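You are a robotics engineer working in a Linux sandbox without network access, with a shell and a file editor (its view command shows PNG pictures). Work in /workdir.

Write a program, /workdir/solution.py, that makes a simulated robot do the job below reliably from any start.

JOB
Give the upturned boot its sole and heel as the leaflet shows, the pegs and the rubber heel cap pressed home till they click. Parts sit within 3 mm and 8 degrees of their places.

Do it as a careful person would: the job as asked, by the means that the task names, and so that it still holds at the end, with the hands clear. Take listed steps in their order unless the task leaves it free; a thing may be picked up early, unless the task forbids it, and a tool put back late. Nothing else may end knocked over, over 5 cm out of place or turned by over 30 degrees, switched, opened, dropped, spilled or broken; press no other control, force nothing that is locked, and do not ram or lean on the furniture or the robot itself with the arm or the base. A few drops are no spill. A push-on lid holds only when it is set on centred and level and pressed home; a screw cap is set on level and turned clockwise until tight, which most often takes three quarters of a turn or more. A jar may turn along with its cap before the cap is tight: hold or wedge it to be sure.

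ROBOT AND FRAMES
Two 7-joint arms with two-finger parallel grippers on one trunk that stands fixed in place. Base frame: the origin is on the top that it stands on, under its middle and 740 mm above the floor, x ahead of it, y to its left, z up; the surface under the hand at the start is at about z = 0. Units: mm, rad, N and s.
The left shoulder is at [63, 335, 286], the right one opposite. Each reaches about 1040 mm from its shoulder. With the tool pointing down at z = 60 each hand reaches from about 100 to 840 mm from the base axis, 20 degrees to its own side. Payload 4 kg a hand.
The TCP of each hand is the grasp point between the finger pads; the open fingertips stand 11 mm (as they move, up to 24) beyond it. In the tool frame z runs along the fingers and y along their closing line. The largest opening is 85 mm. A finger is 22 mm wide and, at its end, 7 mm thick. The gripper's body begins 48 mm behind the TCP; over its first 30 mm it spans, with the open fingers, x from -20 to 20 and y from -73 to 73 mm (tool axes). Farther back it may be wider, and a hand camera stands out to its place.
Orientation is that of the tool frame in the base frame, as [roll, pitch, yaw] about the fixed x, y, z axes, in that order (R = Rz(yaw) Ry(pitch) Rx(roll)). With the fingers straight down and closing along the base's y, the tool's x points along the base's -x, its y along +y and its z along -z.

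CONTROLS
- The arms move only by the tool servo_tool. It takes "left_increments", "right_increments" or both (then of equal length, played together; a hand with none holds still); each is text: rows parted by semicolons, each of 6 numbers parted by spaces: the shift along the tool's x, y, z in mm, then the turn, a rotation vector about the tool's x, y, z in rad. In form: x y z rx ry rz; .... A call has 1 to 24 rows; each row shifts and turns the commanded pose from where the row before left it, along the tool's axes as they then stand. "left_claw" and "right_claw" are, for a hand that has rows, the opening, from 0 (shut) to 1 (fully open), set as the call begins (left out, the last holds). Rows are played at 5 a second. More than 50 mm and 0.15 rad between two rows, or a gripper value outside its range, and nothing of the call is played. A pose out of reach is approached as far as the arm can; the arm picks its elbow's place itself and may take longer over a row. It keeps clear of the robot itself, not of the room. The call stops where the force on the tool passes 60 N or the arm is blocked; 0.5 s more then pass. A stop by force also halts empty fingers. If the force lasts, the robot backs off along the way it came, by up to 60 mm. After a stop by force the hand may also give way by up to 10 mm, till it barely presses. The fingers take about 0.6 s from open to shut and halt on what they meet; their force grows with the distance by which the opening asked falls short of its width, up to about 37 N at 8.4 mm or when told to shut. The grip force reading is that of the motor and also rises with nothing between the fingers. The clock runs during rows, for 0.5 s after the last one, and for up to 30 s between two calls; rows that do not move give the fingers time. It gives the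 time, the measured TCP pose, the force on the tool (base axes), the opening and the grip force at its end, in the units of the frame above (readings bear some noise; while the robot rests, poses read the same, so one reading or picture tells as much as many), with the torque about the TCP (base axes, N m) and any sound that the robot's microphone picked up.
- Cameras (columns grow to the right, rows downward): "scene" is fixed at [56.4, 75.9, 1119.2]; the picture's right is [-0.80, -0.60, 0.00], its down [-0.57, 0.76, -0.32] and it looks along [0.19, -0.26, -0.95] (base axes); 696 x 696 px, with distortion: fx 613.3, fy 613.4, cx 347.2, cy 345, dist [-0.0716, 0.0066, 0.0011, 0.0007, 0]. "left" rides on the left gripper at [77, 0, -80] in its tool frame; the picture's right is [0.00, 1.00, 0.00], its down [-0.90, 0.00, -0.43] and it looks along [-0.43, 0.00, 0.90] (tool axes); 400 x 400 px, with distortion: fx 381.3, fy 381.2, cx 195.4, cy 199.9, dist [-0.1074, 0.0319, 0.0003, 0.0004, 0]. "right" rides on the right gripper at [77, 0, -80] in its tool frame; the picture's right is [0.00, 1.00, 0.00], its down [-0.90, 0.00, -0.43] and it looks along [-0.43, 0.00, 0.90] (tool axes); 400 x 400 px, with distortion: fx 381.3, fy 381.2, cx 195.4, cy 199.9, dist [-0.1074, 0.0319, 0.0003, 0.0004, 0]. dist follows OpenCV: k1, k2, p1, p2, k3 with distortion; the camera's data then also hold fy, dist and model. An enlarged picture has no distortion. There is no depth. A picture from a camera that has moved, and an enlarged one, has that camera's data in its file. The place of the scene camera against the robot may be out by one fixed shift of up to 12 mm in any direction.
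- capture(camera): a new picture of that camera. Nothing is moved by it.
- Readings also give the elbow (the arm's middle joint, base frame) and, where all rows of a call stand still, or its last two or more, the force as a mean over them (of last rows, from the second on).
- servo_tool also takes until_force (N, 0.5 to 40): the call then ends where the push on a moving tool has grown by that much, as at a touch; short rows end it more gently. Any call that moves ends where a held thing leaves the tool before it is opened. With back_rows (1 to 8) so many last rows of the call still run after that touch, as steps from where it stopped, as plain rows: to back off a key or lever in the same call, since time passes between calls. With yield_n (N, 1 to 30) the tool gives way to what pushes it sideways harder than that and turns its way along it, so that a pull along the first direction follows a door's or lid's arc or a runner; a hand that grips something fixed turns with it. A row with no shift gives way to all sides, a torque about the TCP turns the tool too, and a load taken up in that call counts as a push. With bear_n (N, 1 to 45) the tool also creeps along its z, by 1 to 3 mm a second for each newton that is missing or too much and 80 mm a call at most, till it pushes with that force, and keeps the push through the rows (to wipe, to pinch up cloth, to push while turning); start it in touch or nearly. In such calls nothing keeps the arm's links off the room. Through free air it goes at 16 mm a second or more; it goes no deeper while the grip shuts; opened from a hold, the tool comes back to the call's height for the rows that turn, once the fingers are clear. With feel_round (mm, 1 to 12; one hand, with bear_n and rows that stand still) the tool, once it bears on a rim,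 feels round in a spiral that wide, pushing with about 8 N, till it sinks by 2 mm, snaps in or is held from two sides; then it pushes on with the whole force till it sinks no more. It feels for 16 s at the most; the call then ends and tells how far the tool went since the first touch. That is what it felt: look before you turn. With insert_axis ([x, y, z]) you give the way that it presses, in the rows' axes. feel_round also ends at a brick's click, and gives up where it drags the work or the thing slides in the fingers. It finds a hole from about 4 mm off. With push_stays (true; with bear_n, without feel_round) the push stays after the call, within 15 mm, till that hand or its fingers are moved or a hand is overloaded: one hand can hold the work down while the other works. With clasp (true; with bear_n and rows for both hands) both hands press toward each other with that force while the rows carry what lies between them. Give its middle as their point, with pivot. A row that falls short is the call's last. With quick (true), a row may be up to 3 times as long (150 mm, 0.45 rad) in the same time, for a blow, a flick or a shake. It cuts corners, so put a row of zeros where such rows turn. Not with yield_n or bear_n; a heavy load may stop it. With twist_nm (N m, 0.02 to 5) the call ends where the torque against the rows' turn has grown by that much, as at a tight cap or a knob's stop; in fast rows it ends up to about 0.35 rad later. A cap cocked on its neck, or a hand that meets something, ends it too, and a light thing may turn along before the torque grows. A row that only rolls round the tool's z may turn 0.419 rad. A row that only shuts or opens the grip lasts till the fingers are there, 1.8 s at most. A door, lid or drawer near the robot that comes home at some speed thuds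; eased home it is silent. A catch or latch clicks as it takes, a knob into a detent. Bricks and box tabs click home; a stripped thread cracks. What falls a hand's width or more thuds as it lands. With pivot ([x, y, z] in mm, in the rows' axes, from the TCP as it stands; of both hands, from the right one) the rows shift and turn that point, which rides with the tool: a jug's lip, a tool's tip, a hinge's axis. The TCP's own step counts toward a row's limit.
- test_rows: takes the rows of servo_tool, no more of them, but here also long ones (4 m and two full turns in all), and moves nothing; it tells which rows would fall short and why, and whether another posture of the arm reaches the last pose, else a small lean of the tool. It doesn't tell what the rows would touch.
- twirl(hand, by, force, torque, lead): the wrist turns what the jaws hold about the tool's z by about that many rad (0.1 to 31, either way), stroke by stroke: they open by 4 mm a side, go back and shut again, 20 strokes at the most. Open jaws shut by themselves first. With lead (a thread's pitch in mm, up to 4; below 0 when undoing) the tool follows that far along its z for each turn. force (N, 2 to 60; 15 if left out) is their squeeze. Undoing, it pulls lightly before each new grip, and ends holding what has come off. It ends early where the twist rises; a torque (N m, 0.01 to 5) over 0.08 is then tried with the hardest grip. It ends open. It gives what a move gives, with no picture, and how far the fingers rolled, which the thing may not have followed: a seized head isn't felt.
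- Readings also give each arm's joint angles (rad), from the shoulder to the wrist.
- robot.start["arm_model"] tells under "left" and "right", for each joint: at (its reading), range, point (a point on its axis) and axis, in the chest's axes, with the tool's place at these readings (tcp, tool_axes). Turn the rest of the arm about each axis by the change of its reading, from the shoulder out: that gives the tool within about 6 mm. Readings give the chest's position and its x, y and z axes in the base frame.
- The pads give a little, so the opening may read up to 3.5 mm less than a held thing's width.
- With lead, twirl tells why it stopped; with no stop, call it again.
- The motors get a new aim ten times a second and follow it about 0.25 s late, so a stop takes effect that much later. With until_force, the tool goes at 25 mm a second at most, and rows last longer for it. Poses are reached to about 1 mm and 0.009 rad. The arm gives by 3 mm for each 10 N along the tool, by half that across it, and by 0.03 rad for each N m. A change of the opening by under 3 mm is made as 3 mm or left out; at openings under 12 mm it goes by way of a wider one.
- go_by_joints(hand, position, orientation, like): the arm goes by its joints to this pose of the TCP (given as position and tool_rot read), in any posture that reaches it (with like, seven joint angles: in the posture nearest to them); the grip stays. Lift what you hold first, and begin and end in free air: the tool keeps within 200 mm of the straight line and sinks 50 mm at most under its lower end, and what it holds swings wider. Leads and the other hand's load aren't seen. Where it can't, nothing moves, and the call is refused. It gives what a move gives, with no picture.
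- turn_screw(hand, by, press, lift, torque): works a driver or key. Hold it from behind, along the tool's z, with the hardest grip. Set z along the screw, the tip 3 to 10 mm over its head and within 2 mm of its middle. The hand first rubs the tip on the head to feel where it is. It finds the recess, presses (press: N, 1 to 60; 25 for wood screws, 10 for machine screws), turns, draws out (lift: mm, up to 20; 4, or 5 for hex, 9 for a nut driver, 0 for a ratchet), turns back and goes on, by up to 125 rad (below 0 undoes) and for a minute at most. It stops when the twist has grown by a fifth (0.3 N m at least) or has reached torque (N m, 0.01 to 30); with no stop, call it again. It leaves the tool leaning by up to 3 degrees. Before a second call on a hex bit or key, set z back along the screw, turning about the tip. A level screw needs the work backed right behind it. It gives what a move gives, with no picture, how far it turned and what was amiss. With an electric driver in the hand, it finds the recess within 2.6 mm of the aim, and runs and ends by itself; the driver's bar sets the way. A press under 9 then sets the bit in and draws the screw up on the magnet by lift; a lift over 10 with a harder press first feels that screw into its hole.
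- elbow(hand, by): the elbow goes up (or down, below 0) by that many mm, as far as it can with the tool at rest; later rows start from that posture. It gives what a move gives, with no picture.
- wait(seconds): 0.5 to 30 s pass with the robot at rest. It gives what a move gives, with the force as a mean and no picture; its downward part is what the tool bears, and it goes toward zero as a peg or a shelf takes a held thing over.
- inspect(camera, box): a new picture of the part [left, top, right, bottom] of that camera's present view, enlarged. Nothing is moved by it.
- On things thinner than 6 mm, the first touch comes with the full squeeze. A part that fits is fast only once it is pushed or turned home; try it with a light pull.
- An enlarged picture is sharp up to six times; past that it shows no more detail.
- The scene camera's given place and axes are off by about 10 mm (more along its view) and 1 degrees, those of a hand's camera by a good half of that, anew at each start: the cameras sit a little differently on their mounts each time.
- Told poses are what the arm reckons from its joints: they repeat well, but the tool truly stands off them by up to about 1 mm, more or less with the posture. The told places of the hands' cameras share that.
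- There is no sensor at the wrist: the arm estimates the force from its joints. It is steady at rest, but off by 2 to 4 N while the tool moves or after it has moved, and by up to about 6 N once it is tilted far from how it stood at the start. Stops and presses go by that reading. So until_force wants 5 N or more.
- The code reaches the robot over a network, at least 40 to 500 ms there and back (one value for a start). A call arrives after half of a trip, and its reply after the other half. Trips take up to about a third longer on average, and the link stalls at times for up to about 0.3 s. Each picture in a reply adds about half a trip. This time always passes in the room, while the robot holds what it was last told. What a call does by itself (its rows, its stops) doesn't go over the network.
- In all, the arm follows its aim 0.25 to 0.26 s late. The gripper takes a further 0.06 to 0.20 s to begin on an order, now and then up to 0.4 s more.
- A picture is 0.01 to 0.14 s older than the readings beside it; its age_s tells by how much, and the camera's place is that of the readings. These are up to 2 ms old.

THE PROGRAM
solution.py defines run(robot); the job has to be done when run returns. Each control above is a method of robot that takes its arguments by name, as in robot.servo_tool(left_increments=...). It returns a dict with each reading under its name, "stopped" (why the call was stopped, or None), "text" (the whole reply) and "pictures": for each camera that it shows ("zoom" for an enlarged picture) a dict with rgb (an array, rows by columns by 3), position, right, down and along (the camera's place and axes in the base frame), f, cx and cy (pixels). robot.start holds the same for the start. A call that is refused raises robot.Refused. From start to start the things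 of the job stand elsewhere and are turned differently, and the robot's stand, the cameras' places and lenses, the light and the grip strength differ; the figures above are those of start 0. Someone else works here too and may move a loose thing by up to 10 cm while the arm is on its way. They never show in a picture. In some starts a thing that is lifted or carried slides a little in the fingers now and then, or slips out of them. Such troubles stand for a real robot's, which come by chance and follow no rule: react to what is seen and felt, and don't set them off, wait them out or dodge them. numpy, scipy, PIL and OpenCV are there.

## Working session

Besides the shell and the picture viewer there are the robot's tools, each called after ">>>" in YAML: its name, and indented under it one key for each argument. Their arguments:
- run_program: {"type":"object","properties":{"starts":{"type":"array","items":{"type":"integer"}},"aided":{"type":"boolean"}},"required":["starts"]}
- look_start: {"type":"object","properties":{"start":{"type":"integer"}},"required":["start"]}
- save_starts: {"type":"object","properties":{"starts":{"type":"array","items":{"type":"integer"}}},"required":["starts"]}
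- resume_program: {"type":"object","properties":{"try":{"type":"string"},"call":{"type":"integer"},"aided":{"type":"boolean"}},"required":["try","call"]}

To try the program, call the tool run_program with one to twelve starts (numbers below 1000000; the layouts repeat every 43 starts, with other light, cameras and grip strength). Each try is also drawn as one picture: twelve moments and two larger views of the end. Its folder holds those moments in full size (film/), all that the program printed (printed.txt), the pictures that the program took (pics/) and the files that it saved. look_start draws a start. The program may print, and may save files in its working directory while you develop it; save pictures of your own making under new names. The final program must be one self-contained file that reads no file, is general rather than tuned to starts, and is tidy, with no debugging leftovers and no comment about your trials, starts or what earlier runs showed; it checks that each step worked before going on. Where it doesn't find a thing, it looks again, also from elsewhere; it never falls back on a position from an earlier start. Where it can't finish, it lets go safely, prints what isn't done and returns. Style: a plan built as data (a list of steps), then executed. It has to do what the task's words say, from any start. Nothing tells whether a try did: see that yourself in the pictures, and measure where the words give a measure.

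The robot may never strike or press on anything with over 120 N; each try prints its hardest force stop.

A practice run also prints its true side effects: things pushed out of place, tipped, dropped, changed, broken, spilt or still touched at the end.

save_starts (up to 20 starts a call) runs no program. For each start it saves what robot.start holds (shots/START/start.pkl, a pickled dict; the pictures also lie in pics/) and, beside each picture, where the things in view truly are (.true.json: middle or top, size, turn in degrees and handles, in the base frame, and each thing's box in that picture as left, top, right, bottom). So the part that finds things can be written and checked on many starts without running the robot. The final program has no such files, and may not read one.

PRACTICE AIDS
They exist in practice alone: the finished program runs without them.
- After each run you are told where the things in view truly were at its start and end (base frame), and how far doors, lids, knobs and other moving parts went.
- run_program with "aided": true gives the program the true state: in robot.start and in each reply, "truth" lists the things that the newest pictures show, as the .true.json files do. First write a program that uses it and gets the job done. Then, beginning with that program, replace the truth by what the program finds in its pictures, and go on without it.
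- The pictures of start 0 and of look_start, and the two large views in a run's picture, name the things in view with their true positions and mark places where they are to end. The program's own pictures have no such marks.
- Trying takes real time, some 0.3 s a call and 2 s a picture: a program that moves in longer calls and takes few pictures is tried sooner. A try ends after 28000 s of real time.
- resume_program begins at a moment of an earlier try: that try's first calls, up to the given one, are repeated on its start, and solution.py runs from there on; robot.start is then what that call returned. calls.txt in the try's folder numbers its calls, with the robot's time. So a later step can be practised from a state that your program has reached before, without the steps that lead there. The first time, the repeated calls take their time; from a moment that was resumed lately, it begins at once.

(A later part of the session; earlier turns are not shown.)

```bash
cd /workdir; cat dev/p7*.py
```

```text
# ------------------------------------------------------------------------------------------------------------- grips

# tool: the tool's pose in the part's frame; squeeze: how far the fingers are sent under the part's width; slant: the
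# angle by which one is deeper than the other; skew: the angle by which they have to turn the part as they close.
Grip = namedtuple("Grip", "tool width pitch cost squeeze slant skew", defaults=(20.0, 0.0, 0.0))
PITCHES = (0, 10, -10, 20, -20, 32, -32, 45, 60)
HOVER = 45.0            # how far the hand stands back from a part while it measures it
PLAY = 9.0              # how much wider than a part the fingers open
PAD_HALF_WIDTH = 11.0
BOARD = 10.5            # height of the boards on the table
SOLE_BALANCE = 82.0     # where a sole balances
FARTHEST_HOLD = 126.0   # from the rear hole, for putting a sole on the pegs
REGRIP = 7.0            # the cost of having to set a part down and take it again
GIVE = 0.8              # how far the arm's aim has to go for each newton of push
SWERVE = 0.33           # how far an upright hand that pushes down swerves from its shoulder, for each mm that it gives


def grips_at(site, yaws, width, cost=0.0, pitches=PITCHES):
    """Grips whose fingertips reach down to a site of a part, and no further."""
    grips = []
    for yaw, pitch in product(yaws, pitches):
        shift = PAD_HALF_WIDTH * np.clip(pitch / 25, -1, 1)
        rise = (PAD_HALF_WIDTH - abs(shift)) * abs(np.sin(pitch * DEGREE))
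        tool = site @ move(z=rise) @ downward(yaw * DEGREE, pitch * DEGREE) @ move(shift, 0, -fingertip(width))
        grips.append(Grip(tool, width, pitch, cost))
    return grips


def grips_across(shape, x, height, cost=0.0):
    """Grips from side to side of a plate, with the fingertips at a height over its underside.

    Fingertips that slope up toward where the plate widens tend to ride over it, which costs more.
    """
    rim = shape.points[shape.walls > 0]
    behind, sides, ahead = (rim[np.abs(rim[:, 0] - x - shift) < 0.7 * PAD_HALF_WIDTH, 1] for shift in (-5, 0, 5))
    taper = (np.ptp(ahead) - np.ptp(behind)) / 20
    low, middle, high = shape.arched * arch(x + np.array([-1, 0, 1]) * PAD_HALF_WIDTH)
    site = move(x, (sides.max() + sides.min()) / 2, middle + height, pitch=np.arctan2(low - high, 2 * PAD_HALF_WIDTH))
    return [grip._replace(cost=cost + (grip.pitch and 8 * max(taper * np.cos(yaw * DEGREE) / np.tan(grip.pitch * DEGREE), 0)))
            for yaw in (0, 180) for grip in grips_at(site, [yaw], np.ptp(sides))]


def grips_along(shape, height, cost=0.0):
    """Grips from end to end of a plate."""
    return grips_at(move(shape.middle[0], 0, height), (90, -90), shape.size, cost)


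def peg_grips(_, frame):
    """A lying peg is best taken by one end. One that has rolled against something is fetched out as it can be had."""
    def lying(x, y, yaws, width, pitches):
        return grips_at(inverse(LYING) @ move(x, y, -1.5), yaws, width, pitches=pitches)

    if frame[2, 2] > 0.7:
        return grips_at(move(z=PEG_LENGTH - 20.5), range(0, 360, 15), 2 * PEG_RADIUS, pitches=PITCHES[:7])
    grips = [grip for x in (-12, 12, 0) for grip in lying(x, 0, (0, 180), 2 * PEG_RADIUS, PITCHES[:8])]
    grips += [skewed(grip, LYING, skew * DEGREE) for skew in (35, -35) for grip in lying(0, 0, (0, 180), 18, PITCHES[:7])]
    grips += [grip for y in (-9.5, 9.5) for grip in lying(0, y, (90, -90), PEG_LENGTH, [0])]
    return grips + lying(0, 0, (90, -90), PEG_LENGTH, PITCHES[1:8] + (26, -26))


def shank_grips(shape, frame):
    """Off its pedestal, level fingertips tend to ride over it, while the corners of tilted ones catch its thin plate."""
    grips = grips_across(shape, 0, -1) + grips_across(shape, -14, -1, 3) + grips_across(shape, 14, -1, 3)
    riding = 4.5 * (abs(frame[2, 3] - PEDESTAL) > 3)
    return [grip._replace(cost=grip.cost + riding * (abs(grip.pitch) < 15)) for grip in grips + grips_along(shape, -1, 4)]


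def cork_grips(shape, _):
    return grips_across(shape, 0, 1.2) + grips_along(shape, 1.2)


def sole_grips(shape, _):
    """Best at the heel, with the holes between the fingers; the toe serves only to move the sole elsewhere."""
    sites = ((14, 0), (24, 0.5), (5, 1.5), (42, 3), (60, 4), (82, 4), (112, 4), (135, 6), (148, 9))
    return [grip for x, cost in sites for grip in grips_across(shape, x, -1.5, cost)]


def soft_sole_grips(shape, _):
    """A soft sole is held weakly, so best at its middle; far from there it needs a harder squeeze."""
    offsets = (0, -10, 10, -22, 22, -40, 38, -65, 53, 68)
    return [grip._replace(squeeze=np.clip(abs(x) + 5, 20, 0.7 * grip.width)) for x in offsets
            for grip in grips_across(shape, SOLE_BALANCE + x, -2.5, abs(x) / 9)]


def forepart_grips(shape, _):
    return grips_across(shape, 112, -2.5)


def heel_grips(shape, _):
    return grips_along(shape, 0.8) + grips_across(shape, 22, 0.8, 4)


def pad_corners(tool, width):
    return apply(tool, list(product((-PAD_HALF_WIDTH, PAD_HALF_WIDTH), (-width / 2, width / 2), [fingertip(width)])))


def release_height(step, tool, width):
    """How far over its seat a part is let go so that the fingertips stay clear; tool is given in the seat's frame."""
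    tips = pad_corners(tool, width)
    return max(step.rim + 0.6 - np.min(tips[:, 2] - step.shape.arched * arch(tips[:, 0])), 0)


def taking(bench, step, frame, grip):
    """The tool's pose for a grip on a lying part, lifted where the fingertips would meet the table or the boot."""
    tool = frame @ grip.tool
    if frame[2, 3] > SEAT_HEIGHT - 10 and step.entry > step.rim:
        return raised(tool, release_height(step, inverse(bench.room.boot @ step.seat) @ tool, grip.width))
    return raised(tool, max(-pad_corners(tool, grip.width)[:, 2].min(), 0))


def approach(tool, distance):
    """The pose from which the tool comes down to a low one."""
    return raised(backed(tool, distance), distance * max(0.9 + tool[2, 2], 0))


def crowding(room, picture, bare, tool, width):
    """A cost for what of a hand would come down low over anything but bare table, which is given as an image."""
    sides = np.outer((1, -1), (width + PLAY) / 2 + np.array([0, 5, 10])).ravel()
    tips = apply(tool, list(product((-10, 0, 10), sides, [fingertip(width)])))
    covered = 1 - picture.sample(bare, (tips * [1, 1, 0] + BOARD * UP)[:, None])[0][:, 0]
    blocked = covered * np.clip((BOARD + 1 - tips[:, 2]) / 5, 0, 1)
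    body = placed(tool, hand_balls(width + PLAY)[FINGER_BALLS:])
    low = body[body[:, 2] - body[:, 3] < 0.8 * CLUTTER]
    return 6 * (blocked.max() > 0.7) + 12 * blocked.mean() + 8 * np.any(room.free_space(low) < 20)


def effort(arm, tool, width, lift):
    """A cost for an arm's work at a pose and at the lifted one that it comes from; infinite where it cannot do it.

    It grows with the twist of the joints, and where the arm comes near anything.
    """
    angles = arm.solve(tool) if tool[2, 2] < 0.2 else None
    before = None if angles is None else arm.solve(lift)
    if before is None or np.abs(angles - before).max() > 0.6:
        return np.inf
    for frame, joints in ((lift, before), (tool, angles)):
        gaps = arm.gaps(arm.balls(joints, width, frame, loaded=False), floor=0, alone=True)
        if gaps[:, PAD_BALLS:].min() < 1.5:
            return np.inf
    return 0.25 * abs(angles[6]) + abs(angles[2]) + abs(angles[4]) + max(25 - gaps[0, FINGER_BALLS:].min(), 0) / 6


def seating(bench, arm, step, held, width):
    """The effort and the pose on the boot, of all that look alike, with which an arm puts a held part most handily."""
    choices = [(np.inf, None)]
    for twin in step.twins:
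        seat, grasp = bench.boots[arm.name] @ step.seat @ twin, twin @ inverse(held)
        height, tool = release_height(step, grasp, width), seat @ inverse(held)
        if height <= (0 if step.shape is PEG else step.entry + 2) and pad_corners(grasp, width)[:, 0].mean() < FARTHEST_HOLD:
            choices.append((effort(arm, raised(tool, height), width + PLAY, raised(tool, step.entry + 20)), seat))
    return min(choices, key=first)


def levelled(grip, frame):
    """Where a plate leans from one finger to the other, grips that lean less reach deeper and keep it as it shifts."""
    closing = grip.tool[:3, 1]
    slope = np.arcsin(frame[2, :3] @ closing)
    if abs(slope) < 4 * DEGREE or grip.width < 30:
        return [grip]
    low = move(*apply(grip.tool, (0, -np.sign(slope) * grip.width / 2, fingertip(grip.width))))
    axis = np.sign(slope) * np.cross(UP, closing)
    return [grip._replace(tool=low @ pose(turn(slant * axis)) @ inverse(low) @ grip.tool, slant=slant, cost=grip.cost + cost)
            for slant, cost in ((abs(slope) / 8, 1.5), (min(abs(slope), 10 * DEGREE), 0))]


def skewed(grip, frame, skew):
    """A grip turned a little about the vertical, which may get the hand into a tight place."""
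    tip = move(*apply(grip.tool, fingertip(grip.width) * UP))
    tool = tip @ pose(turn(skew * frame[2, :3])) @ inverse(tip) @ grip.tool
    return grip._replace(tool=tool, skew=grip.skew + skew, cost=grip.cost + REGRIP * bool(skew))


def grip_choices(step, found, frame, skews=(0,)):
    """The grips for a part at a pose, with their costs. One that is upside down is to stick out from a tilted hand."""
    grips = chain.from_iterable(levelled(grip, frame) for grip in step.grips(found.shape, frame))
    for grip in (skewed(grip, frame, skew * DEGREE) for grip, skew in product(grips, skews)):
        reach = apply(inverse(grip.tool), found.shape.inner)[:, 2].max() / found.shape.size
        yield grip.cost + (abs(grip.pitch) / 8 if found.side > 0 else (60 - grip.pitch) / 4 + 4 * (1 - reach)), grip


def best_grip(bench, step, frame, side, choices, limit=np.inf):
    """Of some (cost, arm, grip), the arm and the grip that suit best for taking a part that lies at a pose, or None.

    It costs more where the part would have to be set down again, to be taken another way.
    """
    best = None
    for cost, arm, grip in sorted(choices, key=first):
        if cost < limit:
            tool = taking(bench, step, frame, grip)
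            cost += 1.5 * (arm is not bench.active) + effort(arm, tool, grip.width + PLAY, approach(tool, HOVER))
        if cost < limit and side > 0:
            cost += min(seating(bench, arm, step, inverse(tool) @ frame, grip.width)[0] / 2, REGRIP)
        if cost < limit:
            best, limit = (arm, grip), cost
    return best


# ---------------------------------------------------------------------------------------------------------- handling

MOST_MISSES = 2
DRAG = 45.0
LOOSE_DEPTH, LOOSE_LEAN = 3.4, 17 * DEGREE      # of a peg that stands in its hole and has not clicked
COMPASS = np.array([turn(number * np.pi / 6 * UP)[0] for number in range(12)])
AROUND = np.vstack([np.zeros(3), COMPASS[[0, 6, 2, 8, 4, 10]]])
SPOTS = np.array(list(product(np.arange(-200.0, 640, 30), np.arange(-660.0, 680, 30), [0.0])))


class Fitter:
    """Carries out one step of the plan, and starts over from what it sees wherever something goes amiss."""

    def __init__(self, bench, step):
        self.bench, self.step = bench, step
        self.arm = self.grip = None
        self.found = None       # the part as it was last seen lying
        self.held = None        # its pose in the hand, while it is held
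        self.misses = 0         # how often it has been brought to the boot since it was taken
        self.ring = cycle(1.4 * AROUND[1:])
        self.probes = None      # the offsets at which it is still to be felt onto the boot
        self.shifts = cycle((0, 0.9, -0.9))     # the same for letting it sink by itself
        self.places = []        # where to look for it first
        self.mistakes = []      # where it was seen, but not at a closer look
        self.downhill = None    # the way in which it sloped against its seat when it was last checked
        self.tumbled = False    # whether it has ever fallen, and may show either side
        self.used = Counter()   # how often each arm has set out to take it with each grip
        self.tried = []         # where the fingertips have been sent to take it, and what it costs to try that again
        bench.left.balks = bench.right.balks = 0

    def fit_part(self):
        """Takes the step as far as it goes in one handling of the part. Tells whether it is done."""
        step = self.step
        self.recover()
        if self.held is None:
            if self.misses and step.push and (self.arm.clicked or step.shape is PEG and self.press()):
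                return True
            found = locate(self.bench, step.shape, self.places, self.mistakes)
            if self.tumbled and found.pictures:
                found = with_side(second_look(self.bench.active, found))
            self.found = found
            self.places = [apply(found.pose, found.shape.middle)]
            if found.side > 0 and not step.push and self.is_there():
                return True
            self.pick()
        seat = self.bring()
        if seat is None:
            self.set_down()
            return False
        step.lower(self, seat)
        self.places = [apply(seat, step.shape.middle)]
        self.let_go(raised(self.arm.aim, HOVER))
        return (self.arm.clicked or self.press()) if step.push else (self.check() or self.settle())

    def recover(self):
        """After a setback: finds out whether the part is still held, and takes the hand up into free air."""
        arm = self.arm
        if arm is None:
            return
        self.bench.unseen = TABLE_GRID
        if self.held is not None:
            arm.call("wait", seconds=1)
            if not self.is_gripped():
                below = apply(arm.tool @ self.held, self.step.shape.middle) * [1, 1, 0] + 10 * UP
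                self.held, arm.load, self.tumbled = None, NO_BALLS, True
                boot = apply(self.bench.room.boot, (65, 0, 12))
                self.places = [boot, below][::1 if length((below - boot)[:2]) < 70 else -1]
        balls = arm.balls(arm.angles, arm.width)
        if arm.gaps(balls).min() < min(arm.gaps(balls + [0, 0, 35, 0]).min(), 5):
            arm.line(raised(arm.aim, 35), 6, until_force=15)

    def is_gripped(self):
        return self.arm.grip_force > 2 and 2.5 < self.arm.width < self.grip.width + 4

    def is_squashed(self):
        return self.step.shape is OUTSOLE and self.is_gripped() and self.arm.width < self.grip.width - 12

    def is_there(self):
        """Whether the part that has just been found is on its seat already, as a slanting look from close by tells."""
        middle = apply(self.bench.room.boot @ self.step.seat, self.step.shape.middle)
        if length((self.places[0] - middle) * [1, 1, 0.4]) > 7:
            return False
        self.arm = self.bench.active
        return self.arm.view(middle, 130 + self.step.shape.size / 3, (-10, 0, 10, 55)) and (self.check() or self.settle())

    def choose_grip(self):
        """The arm and the grip for the part as it lies, or None."""
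< truncated lines 287-433 >
...at @ inverse(self.held), step.entry + 20))
            if not (self.measure() or step.shape is PEG and self.is_gripped()):
                raise Trouble("it was not seen in the hand")
        return seat

    def lay(self, seat, height=0.3):
        """Lets the part down as far as the fingers allow, or to a height over its seat."""
        arm, grasp = self.arm, inverse(self.held)
        if (arm.aim @ self.held)[2, 3] - seat[2, 3] > self.step.entry + 10:
            arm.glide(raised(seat @ grasp, self.step.entry + 4), 6, until_force=8)
        arm.line(raised(seat @ grasp, max(release_height(self.step, grasp, self.grip.width), height)), 1.5, until_force=8)

    def feel_in(self, seat):
        """Tries the pegs in their holes, straight down and then a little to each side. Gives where the part sinks in."""
        arm, step, held = self.arm, self.step, self.held
        for offset in islice(self.probes, len(AROUND)):
            place = move(*offset) @ seat
            arm.glide(raised(place @ inverse(self.held), step.entry + 3), 5, until_force=10 + 10 * any(offset))
            arm.line(raised(place @ inverse(self.held), step.entry - 7), 1.5, until_force=8)
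            if not self.is_gripped() or step.shape.arched and not self.measure():
                raise Trouble("it was not seen in the hand")
            if seat[2, 3] + step.entry - (arm.tool @ self.held)[2, 3] > (1.6 if step.push else 2.4):
                return place
            if length(gap(held, self.held)[3:]) > 12 * DEGREE:
                break
        raise Trouble("the pegs did not find the holes")

    def thread(self, seat):
        """Slides the part down the pegs.

        A squashed sole's holes do not fit them: it is let go just over them, spreads, sinks, and is then squared up.
        """
        if not self.is_squashed():
            return self.lay(self.feel_in(seat))
        self.lay(seat @ move(x=next(self.shifts)), self.step.entry + 0.8)
        self.arm.open(FULL_OPENING)
        self.lay(seat)
        self.arm.open(self.grip.width - 2)
        self.step, self.tried = self.step._replace(grips=sole_grips), []

    def push(self, tool, overshoot, give, step, **options):
        """Aims some way under a pose of the tool, and against the swerve of an arm that gives by so much."""
        inward = unit((self.arm.linkage.shoulder - tool[:3, 3])[:2])
        return self.arm.line(move(*SWERVE * give * tool[2, 2] ** 2 * inward, -overshoot) @ tool, step, **options)

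    def ease_off(self, tool):
        self.arm.line(raised(tool, self.arm.tool[2, 3] - tool[2, 3]), 2, rest=2)

    def bear_down(self, tool, force):
        """Aims ever further under a pose of the tool till the part clicks. Gives the heights over it that were felt."""
        arm, heights = self.arm, []
        for overshoot in np.arange(1, GIVE * force, 2.4):
            give = max(heights[-1] + overshoot, 0) if heights else 0
            if arm.clicked or min(heights, default=0) < -2 or self.push(tool, overshoot, give, 1.2, until_force=20)["stopped"]:
                break
            heights.append(arm.tool[2, 3] - tool[2, 3])
        return heights

    def plant(self, seat):
        """Drives a peg in with a brisk stroke, which a grip bears better than a slow one."""
        arm, tool = self.arm, self.feel_in(seat) @ inverse(self.held)
        for overshoot in (9, 13):
            if not arm.clicked:
                self.push(tool, overshoot, overshoot, 30, rest=1, quick=True)
        self.ease_off(tool)

    def cap(self, seat):
        """Pushes the cap onto the pegs as hard as the grip bears; the fingertips do the rest once it is let go."""
        tool = self.feel_in(seat) @ inverse(self.held)
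        heights = self.bear_down(tool, 17)[:4]
        self.ease_off(tool)
        if not self.arm.clicked and heights and heights[-1] > max(heights[0] - 0.7, 2.5):
            raise Trouble("it did not go onto the pegs")

    def lean(self):
        """How far the top of a peg that stands loose in its hole is from its place, by two slanting looks, or None where
        no peg is seen there."""
        arm, seat = self.arm, self.bench.boots[self.arm.name] @ self.step.seat
        mouth, pictures, sight = seat @ move(z=PEG_DEPTH), [], -UP
        self.bench.make_way(arm, seat[:3, 3])
        while len(pictures) < 2 and arm.view(apply(seat, PEG.middle), 150, (-10, 0, 55, 20), unlike=sight):
            pictures.append(arm.look(corners(PEG, seat, 14)))
            sight = pictures[-1].camera[:3, 2]
        if not pictures:
            return None
        leans = [mouth @ pose(turn(LOOSE_LEAN * way)) @ move(z=-LOOSE_DEPTH) for way in [np.zeros(3), *COMPASS]]
        spread = doubt_at(move(z=PEG_LENGTH / 2 - LOOSE_DEPTH), doubt(0.5, 0.5, 0.5, 0.08, 0.08, 0.01))
        best = max((fit(PEG, pictures, frame, spread, 4, above_hole) for frame in leans + [seat]),
                   key=lambda found: found.support - found.misfit)
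        return apply(best.pose, PEG_LENGTH * UP) - apply(seat, PEG_LENGTH * UP) if best.support > 0.6 else None

    def point_at(self, height):
        """Takes the shut fingertips to over the seat. Gives the tool's pose in which they are at a height over it."""
        arm, step = self.arm, self.step
        site = self.bench.boots[arm.name] @ step.seat @ move(*step.shape.middle[:2], height)
        tools = [site @ downward(heading(arm.aim) - heading(site) + yaw * DEGREE) @ move(z=-fingertip(0))
                 for yaw in (0, 45, -45, 90, -90, 135, -135, 180)]
        tool = next((tool for tool in tools if effort(arm, tool, 0, raised(tool, HOVER)) < np.inf), tools[0])
        arm.travel(raised(tool, HOVER))
        arm.clicked = False
        arm.glide(raised(tool, step.entry + 6), 8, opening=0, rest=3)
        return tool

    def settle(self):
        """Shoves a part that has caught on the rim of its pocket downhill: by its raised end or, where the pegs leave no
        room for that, by its back. Tells whether it then sits in the pocket."""
        if not self.step.rim:
            return False
        arm, way, tool = self.arm, self.downhill, self.point_at(self.step.rim + 0.3)
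        by_end = self.step.shape is CORK or way @ self.bench.room.boot[:3, 0] < -0.7
        lead = self.step.shape.size / 2 + 5 + np.abs(way @ tool[:3, :2]) @ (PAD_HALF_WIDTH, 7)
        start = move(*-lead * by_end * way) @ tool
        arm.glide(raised(start, 8), 8)
        arm.line(start, 1.5, until_force=15)
        arm.line(move(*9 * way) @ start, 1, until_force=12)
        arm.glide(raised(arm.aim, 10), 5)
        arm.glide(raised(tool, HOVER), 8, opening=FULL_OPENING)
        return self.check(1.35)

    def press(self):
        """Pushes on the part with the shut fingertips, harder and harder till it clicks. Tells whether it is home.

        A peg that leans is first drawn upright by its top.
        """
        lean = self.lean() if self.step.shape is PEG else np.zeros(3)
        if lean is None:
            self.tumbled = True
            return False
        arm, step, tool = self.arm, self.step, self.point_at(self.step.shape.top)
        if length(lean[:2]) > 2.5:
            for shift, stride in ((lean + 5 * UP, 5), (lean - 2 * UP, 1.2), ((lean[2] - 1.5) * UP, 1.2)):
                arm.line(move(*shift) @ tool, stride)
        heights = self.bear_down(tool, step.push)
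        arm.line(raised(tool, HOVER), 8)
        return arm.clicked or step.shape is PEG and len(heights) > 4 and np.abs(heights).max() < 1.3

    def check(self, leniency=1.0):
        """Tells by a picture whether the part sits where it belongs. A sole may still be turned in its play."""
        shape, seat = self.step.shape, self.bench.boots[self.arm.name] @ self.step.seat
        spread = doubt(1, 1, 0.7 if shape is SHANK else 4, 0.03, 0.03, 0.04)
        pictures, starts = [self.arm.look(corners(shape, seat, 8))], (0, 4, -4) if self.step.rim else (0,)
        fits = {x: fit(shape, pictures, seat @ move(x, 0, abs(x) / 2), spread, 3) for x in starts}
        found = fits[max(starts, key=lambda x: fits[x].support - 0.05 * bool(x))]
        miss = gap(seat @ move(*shape.middle), found.pose @ move(*shape.middle))
        self.downhill = seat[:3, :3] @ unit(np.cross(miss[3:], UP) + 1e-9)
        return (found.support > 0.7 and length(miss[:2]) < (4.5 if shape.arched else 2.3) and -4 < miss[2] < 2.2
                and length(miss[3:]) < leniency * (2.4 if shape is SHANK else 4) * DEGREE)

    def square_up(self):
        """Closes the fingers on the foreparts of both soles, which centres them. Tells whether they lie flush."""
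        bench, step = self.bench, self.step
        self.recover()
        arms = sorted(bench.arms.values(), key=lambda arm: arm is not bench.active)
        choices = [(abs(grip.pitch) / 8, grip) for grip in step.grips(step.shape, None)]
        for arm, (_, grip) in product(arms, sorted(choices, key=first)):
            tool = bench.boots[arm.name] @ step.seat @ grip.tool
            if effort(arm, tool, grip.width + PLAY, raised(tool, HOVER)) < np.inf:
                self.arm, self.grip = arm, grip
                bench.make_way(arm, tool[:3, 3])
                arm.travel(raised(tool, HOVER))
                arm.glide(tool, 5, opening=FULL_OPENING, until_force=8)
                arm.open(grip.width - 2)
                flush = arm.width < grip.width + 1.5
                self.let_go(raised(tool, HOVER))
                return flush
        raise Trouble("no hand can reach them")

    def let_go(self, retreat):
        arm = self.arm
        arm.open(max(arm.width, self.grip.width) + PLAY)
        self.held, arm.load = None, NO_BALLS
        arm.glide(retreat)

    def resting_places(self):
        """The tool's poses for leaving the held part on bare table, the best first: as it was taken or, if it is upside
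        down, on its edge and leaning so that it tips over."""
        arm, room, side = self.arm, self.bench.room, self.found.side
        spots = SPOTS[(room.free_space(SPOTS) > 20) & (room.distance(SPOTS + 30 * UP) > 40)]
        pitches = [(self.grip.pitch, 20 * (side < 0))]
        for pitch in range(-90, 0, 10) if side < 0 else ():
            lean = -(downward(0, pitch * DEGREE) @ self.held)[2, 2]
            pitches += [(pitch, 14 - 12 * lean)] * int(lean > 0.25)
        choices = []
        for (pitch, cost), yaw in product(pitches, np.arange(-6, 6) * np.pi / 6):
            tool = downward(heading(arm.aim) + yaw, pitch * DEGREE)
            balls = placed(tool, np.vstack([hand_balls(self.grip.width + PLAY)[PAD_BALLS:], arm.load]))
            bottoms, part = balls[:, 2] - balls[:, 3], slice(-len(arm.load), None)
            height = max(-bottoms[part].min() - 2, 2.5 - bottoms[:part.start].min(), -pad_corners(tool, arm.width)[:, 2].min())
            normal = (tool @ self.held)[:3, 2] * np.sign((tool @ self.held)[2, 2])
            fallen = balls[part, :3] - np.outer(bottoms[part] - bottoms[part].min(), normal / (1 + normal[2]))
            low, need = np.vstack([balls[bottoms + height < CLUTTER, :3], fallen]), 30 + 20 * (side < 0)
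            space = np.minimum(room.free_space(spots[:, None] + low).min(1), need) / need
            costs = (cost + max(bottoms[part].min() + height, 0) / 6 + 0.3 * abs(yaw) - 25 * space
                     + length(spots - arm.tool[:3, 3]) / 150)
            choices += [(cost, spot_ + height * UP, tool) for cost, spot_ in zip(costs[space > 0], spots[space > 0])]
        return (move(*place) @ tool for _, place, tool in sorted(choices, key=first))

    def is_good_rest(self, tool):
        """Whether the arm can leave the part at a pose of the tool, where it either tips over or can be taken well."""
        frame = tool @ self.held
        if effort(self.arm, tool, self.grip.width + PLAY, raised(tool, 60)) == np.inf:
            return False
        if self.step.shape is not PEG and frame[2, 2] < 0:
            return True
        choices = [(cost, arm, grip) for cost, grip in grip_choices(self.step, self.found, frame)
                   for arm in self.bench.arms.values()]
        return best_grip(self.bench, self.step, frame, self.found.side, choices, limit=REGRIP) is not None

    def set_down(self):
        """Leaves the part where it can be taken well: on bare table or, if it is a peg from the block, in its slot."""
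        arm, bench, (shape, _, taken, _, _) = self.arm, self.bench, self.found
        slot = taken @ inverse(self.held)
        slots = [raised(slot, max(PEG_BLOCK.top + 1 - pad_corners(slot, arm.width)[:, 2].min(), 0))]
        tools = chain(slots * int(shape is PEG and taken[2, 2] > 0.7), self.resting_places())
        for tool in islice(filter(self.is_good_rest, tools), 20):
            bench.make_way(arm, tool[:3, 3])
            if arm.reach(raised(tool, 60)):
                arm.line(tool, 4, until_force=7)
                self.places, self.tried = [apply(tool @ self.held, shape.middle) * [1, 1, 0] + 10 * UP], []
                return self.let_go(approach(arm.aim, 1.5 * HOVER))
        raise Trouble("there is no place to set it down")


# -------------------------------------------------------------------------------------------------------------- plan

# seat: the part's pose on the boot; twins: the turns that leave it looking the same; grips: gives the ways to take it;
# entry: how far over the seat it first meets the boot; rim: the height of what lies under the fingers; lower: how it is
# let down; push: the most force with which it is then pressed, to make it click; work: one attempt at the step.
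Step = namedtuple("Step", "name shape seat twins grips entry rim lower push work", defaults=(0, Fitter.fit_part))
HALF_TURNS = [move(), move(yaw=np.pi)]
PEG_TURNS = [move(yaw=yaw * np.pi / 12) @ end for yaw in range(24) for end in (move(), move(z=PEG_LENGTH, roll=np.pi))]


def peg_step(number):
    return Step(f"peg {number + 1}", PEG, move(*HOLES[number], -PEG_DEPTH), PEG_TURNS, peg_grips, PEG_DEPTH,
                PEG_DEPTH + 2, Fitter.plant, 22)


def layer_step(name, shape, height):
    grips = sole_grips if shape.arched else heel_grips
    return Step(name, shape, move(z=height), [move()], grips, PEG_TOP - height, 0, Fitter.thread)


PLAN = [
    peg_step(0),
    peg_step(1),
    peg_step(2),
    Step("steel shank", SHANK, move(66.5, 0, arch(66.5), pitch=-RAMP) @ move(z=-6), HALF_TURNS, shank_grips, 8, 6, Fitter.lay),
    Step("cork filler", CORK, move(118.2, 2.9, arch(118) - 4), HALF_TURNS, cork_grips, 4, 4, Fitter.lay),
    layer_step("leather midsole", MIDSOLE, 0),
    layer_step("rubber outsole", OUTSOLE, 4),
    layer_step("brown heel lift", BROWN_LIFT, 8.5),
    layer_step("cream heel lift", CREAM_LIFT, 12.9),
    layer_step("red heel lift", RED_LIFT, 17.3),
    layer_step("rubber heel cap", CAP, 21.7)._replace(lower=Fitter.cap, push=36),
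    layer_step("alignment of the soles", MIDSOLE, 0)._replace(grips=forepart_grips, work=Fitter.square_up),
]
```

```bash
cd /workdir; sed -n 284,436p dev/p7*.py
```

```text
    def choose_grip(self):
        """The arm and the grip for the part as it lies, or None."""
        found, picture = self.found, self.bench.overviews[-1]
        bare, choices = np.float32(picture.table()), []
        for cost, grip in grip_choices(self.step, found, found.pose, (0, 10, -10)):
            tool = taking(self.bench, self.step, found.pose, grip)
            tips = apply(tool, fingertip(grip.width) * UP)
            cost += sum(more for place, axis, more in self.tried
                        if length(tips - place) < max(6 + found.shape.size / 7, 2 * more) and abs(axis @ tool[:3, 1]) > 0.9)
            cost += crowding(self.bench.room, picture, bare, tool, grip.width)
            choices += [(cost + 2 * self.used[arm, grip.tool.tobytes()] + 4 * arm.balks, arm, grip)
                        for arm in self.bench.arms.values()]
        return best_grip(self.bench, self.step, found.pose, found.side, choices)

    def drag_out(self):
        """Bears on a part that lies awkwardly with the shut fingertips, and drags it toward open table."""
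        bench, room, (shape, _, frame, _, _) = self.bench, self.bench.room, self.found
        bench.left.barred, bench.right.barred, self.tried = [], [], []
        points = apply(frame, shape.inner[::3])
        ways = [way for way in DRAG * COMPASS if room.distance(points + way / 2).min() > min(room.distance(points).min(), 0) - 3]
        ways.sort(key=lambda way: -np.mean(np.minimum(room.free_space(points + way), 25)
                                           + np.minimum(room.distance(points + 2 * way + 100 * UP), 90)))
        sites = [move(*apply(frame, shape.middle + [share * shape.size, 0, 0])) for share in ((0,) if shape is PEG else (0, -0.3, 0.3))]
        for way, site in product(ways[:4], sites):
            tools = [grip.tool for grip in grips_at(site, range(0, 360, 30), 0, pitches=(0, 20, -20, -32, 45, 57))]
            cost, arm, tool = min(((sum(effort(arm, end, 0, approach(end, HOVER)) for end in (tool, move(*way) @ tool))
                                    + 8 * tool[2, 2], arm, tool) for tool, arm in product(tools, bench.arms.values())), key=first)
            if cost < np.inf:
                self.arm = arm
                bench.make_way(arm, tool[:3, 3])
                arm.open(0)
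                arm.travel(approach(tool, HOVER))
                arm.glide(approach(tool, 15), until_force=15)
                arm.line(raised(tool, -12), 2, until_force=8)
                arm.line(move(*way[:2], -4) @ arm.aim, 5, until_force=18)
                arm.line(approach(arm.aim, HOVER))
                self.places.insert(0, self.places[0] + way)
                return

    def pick(self):
        """Measures the part from just above, takes it and lifts it."""
        bench, step, (shape, _, frame, spread, pictures) = self.bench, self.step, self.found
        standing = shape is PEG and frame[2, 2] > 0.7
        low = self.places[0][2] < CLUTTER and not standing
        choice = None if low and sum(cost >= 5 for _, _, cost in self.tried) >= 3 else self.choose_grip()
        if choice is None:
            if low:
                self.drag_out()
            raise Trouble("no hand could take it where it lay")
        self.arm, self.grip = arm, grip = choice
        arm.clicked = False
        bench.make_way(arm, frame[:3, 3], bench.room.boot[:3, 3])
        tool = taking(bench, step, frame, grip)
        self.tried.append([apply(tool, fingertip(grip.width) * UP), tool[:3, 1], 1.5])
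        self.used[arm, grip.tool.tobytes()] += 1
        arm.open(grip.width + PLAY)
        arm.travel(approach(tool, HOVER))
        pictures = pictures + [arm.look(corners(shape, frame, 8))]
        found = fit(shape, pictures, frame, spread, 4, above_block if standing else everywhere)
        if found.support < 0.5:
            self.mistakes.append(self.places[0])
            raise Trouble("it does not lie where it was seen")
        tool = taking(bench, step, found.pose, grip)
        arm.glide(approach(tool, 24), until_force=15)
        deep = int(grip.slant > 0 or self.tumbled and step.shape in (PEG, SHANK) and not standing)     # till the tips press
        touched = arm.line(raised(tool, -4 * deep), 3 - deep, until_force=8)["stopped"]
        if arm.tool[2, 3] - tool[2, 3] > 3 + deep:
            self.tried[-1][2] = 15
            raise Trouble("the fingers met something on their way down")
        if deep and touched:
            arm.line(raised(arm.aim, -3.5), 2)
        arm.open(max(grip.width - grip.squeeze, 0))
        self.held = inverse(arm.tool) @ found.pose @ grip.tool @ inverse(skewed(grip, found.pose, -grip.skew).tool)
        self.misses, self.probes, self.found = 0, chain([np.zeros(3)], self.ring), self.found._replace(pose=found.pose)
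        if self.is_squashed() and step.grips is sole_grips:
            self.step, self.tried = step._replace(grips=soft_sole_grips), [[*self.tried[-1][:2], 0]]
            if abs(grip.tool[0, 3] - SOLE_BALANCE) > 12:
                self.let_go(approach(arm.aim, 24))
                raise Trouble("it yields, and has to be taken by its middle")
        self.tried[-1][2] = 5
        if not self.is_gripped():
            self.let_go(approach(arm.aim, 24))
            raise Trouble("the fingers did not close on it")
        arm.load = np.c_[apply(self.held, shape.inner[::4]), np.full(len(shape.inner[::4]), 4)]
        self.lift()
        if arm.grip_force < 15 and not shape.arched:        # fingers that were held back by the table need a new order
            arm.open(max(grip.width - grip.squeeze, 0) + 3.5)
        self.tried[-1][2] = 1.5

    def lift(self):
        """Lifts the part. One that hangs askew on a peg is levelled first, or it would draw the peg out; one that lies
        under the boot is drawn out from there."""
        arm, step, seat = self.arm, self.step, self.bench.boots[self.arm.name] @ self.step.seat
        holes = apply(inverse(seat) @ arm.tool @ self.held, np.c_[HOLES, np.zeros(3)])
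        if step.entry > step.rim and length(holes[:, :2] - HOLES).min() < 2.5 and holes[:, 2].min() < step.entry:
            arm.line(raised(seat, min(holes[:, 2].max(), step.entry + 1)) @ inverse(self.held), 1.5, until_force=7)
        balls = placed(arm.aim, np.vstack([arm.load, hand_balls(arm.width)]))
        ways = 30 * AROUND * (balls[:, 2].min() < CLUTTER) + 45 * UP
        gaps = [min(np.min(self.bench.room.distance(balls[:, :3] + way) - balls[:, 3]), 10)
                - 50 * (arm.solve(move(*way) @ arm.aim) is None) for way in ways]
        top = move(*ways[np.argmax(gaps)]) @ arm.aim
        if length((top - arm.aim)[:2, 3]) > 1:
            arm.glide(raised(arm.aim, 10), 5)
            arm.glide(raised(top, -22), 8, until_force=15)
        arm.glide(top, 8)

    def measure(self):
        """Measures how the part sits in the fingers, where it may have slid or yielded. Tells whether it was seen."""
        arm, shape = self.arm, self.found.shape
        if self.step.shape in (OUTSOLE, CAP) and arm.width < self.grip.width - (2.5 if shape.arched else 1):
            shape = shape.reshaped(*1 + ((arm.width + 0.2) / self.grip.width - 1) * self.held[1, :2] ** 2)
        sighted, tips = inverse(arm.told_mount) @ self.held, move(z=-fingertip(arm.width)) @ self.held @ move(*shape.middle)
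        picture = arm.look(corners(shape, arm.tool @ self.held, 12))
        frame = picture.told @ sighted

        def off_the_pads(points):
            x, y, z = np.moveaxis(apply(self.held, points), -1, 0)
            return (np.abs(x) > PAD_HALF_WIDTH + 2) | (np.abs(y) < arm.width / 2 - 4) | (z > fingertip(arm.width) + 2)

        def between_pads(frame):
            x, _, z = apply(inverse(arm.tool) @ frame, shape.inner).T
            return np.any((np.abs(x) < PAD_HALF_WIDTH) & (z < fingertip(arm.width) - 0.5))

        best = None
        for give in (0, 5, 12):
            if shape is PEG:
                sag = give * np.r_[arm.tool[2, :3] * [1, 0, 1], 0, 0, 0]
                spread, keep = doubt(0.3, 0.3, 0.4, 0.01, 0.01, 0.01) + np.outer(sag, sag), off_the_pads
            else:
                spread, keep = doubt(1 + give, 0.5, 0.6 + 0.6 * give, 0.015, 0.03 + 0.03 * give, 0.009), everywhere
                spread += doubt(0, 0, 20, 1, 0, 0) * self.grip.slant ** 2 + doubt(10, 0, 0, 0, 0, 0.4) * self.grip.skew ** 2
            found = fit(shape, [picture], frame, doubt_at(tips, spread), 3 + give, keep)
            if best is None or found.support > max(best.support + 0.1, 0.5) and between_pads(found.pose):
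                best = found
            if best.support > 0.8:
                break
        self.held = inverse(arm.tool) @ (best.pose if best.support > 0.45 else frame)
        return best.support > 0.45

    def bring(self):
        """Carries the part to over its seat. Gives the seat, or None where the part has to be taken anew."""
        arm, step = self.arm, self.step
        if not self.is_gripped():
            raise Trouble("it has slipped out")
        self.misses += 1
        fit_to_go = (self.measure() or step.shape is PEG) and self.found.side > 0 and self.misses <= MOST_MISSES
        seat = seating(self.bench, arm, step, self.held, arm.width)[1] if fit_to_go else None
        if seat is not None:
            arm.travel(raised(seat @ inverse(self.held), step.entry + 20))
            if not (self.measure() or step.shape is PEG and self.is_gripped()):
                raise Trouble("it was not seen in the hand")
        return seat
```

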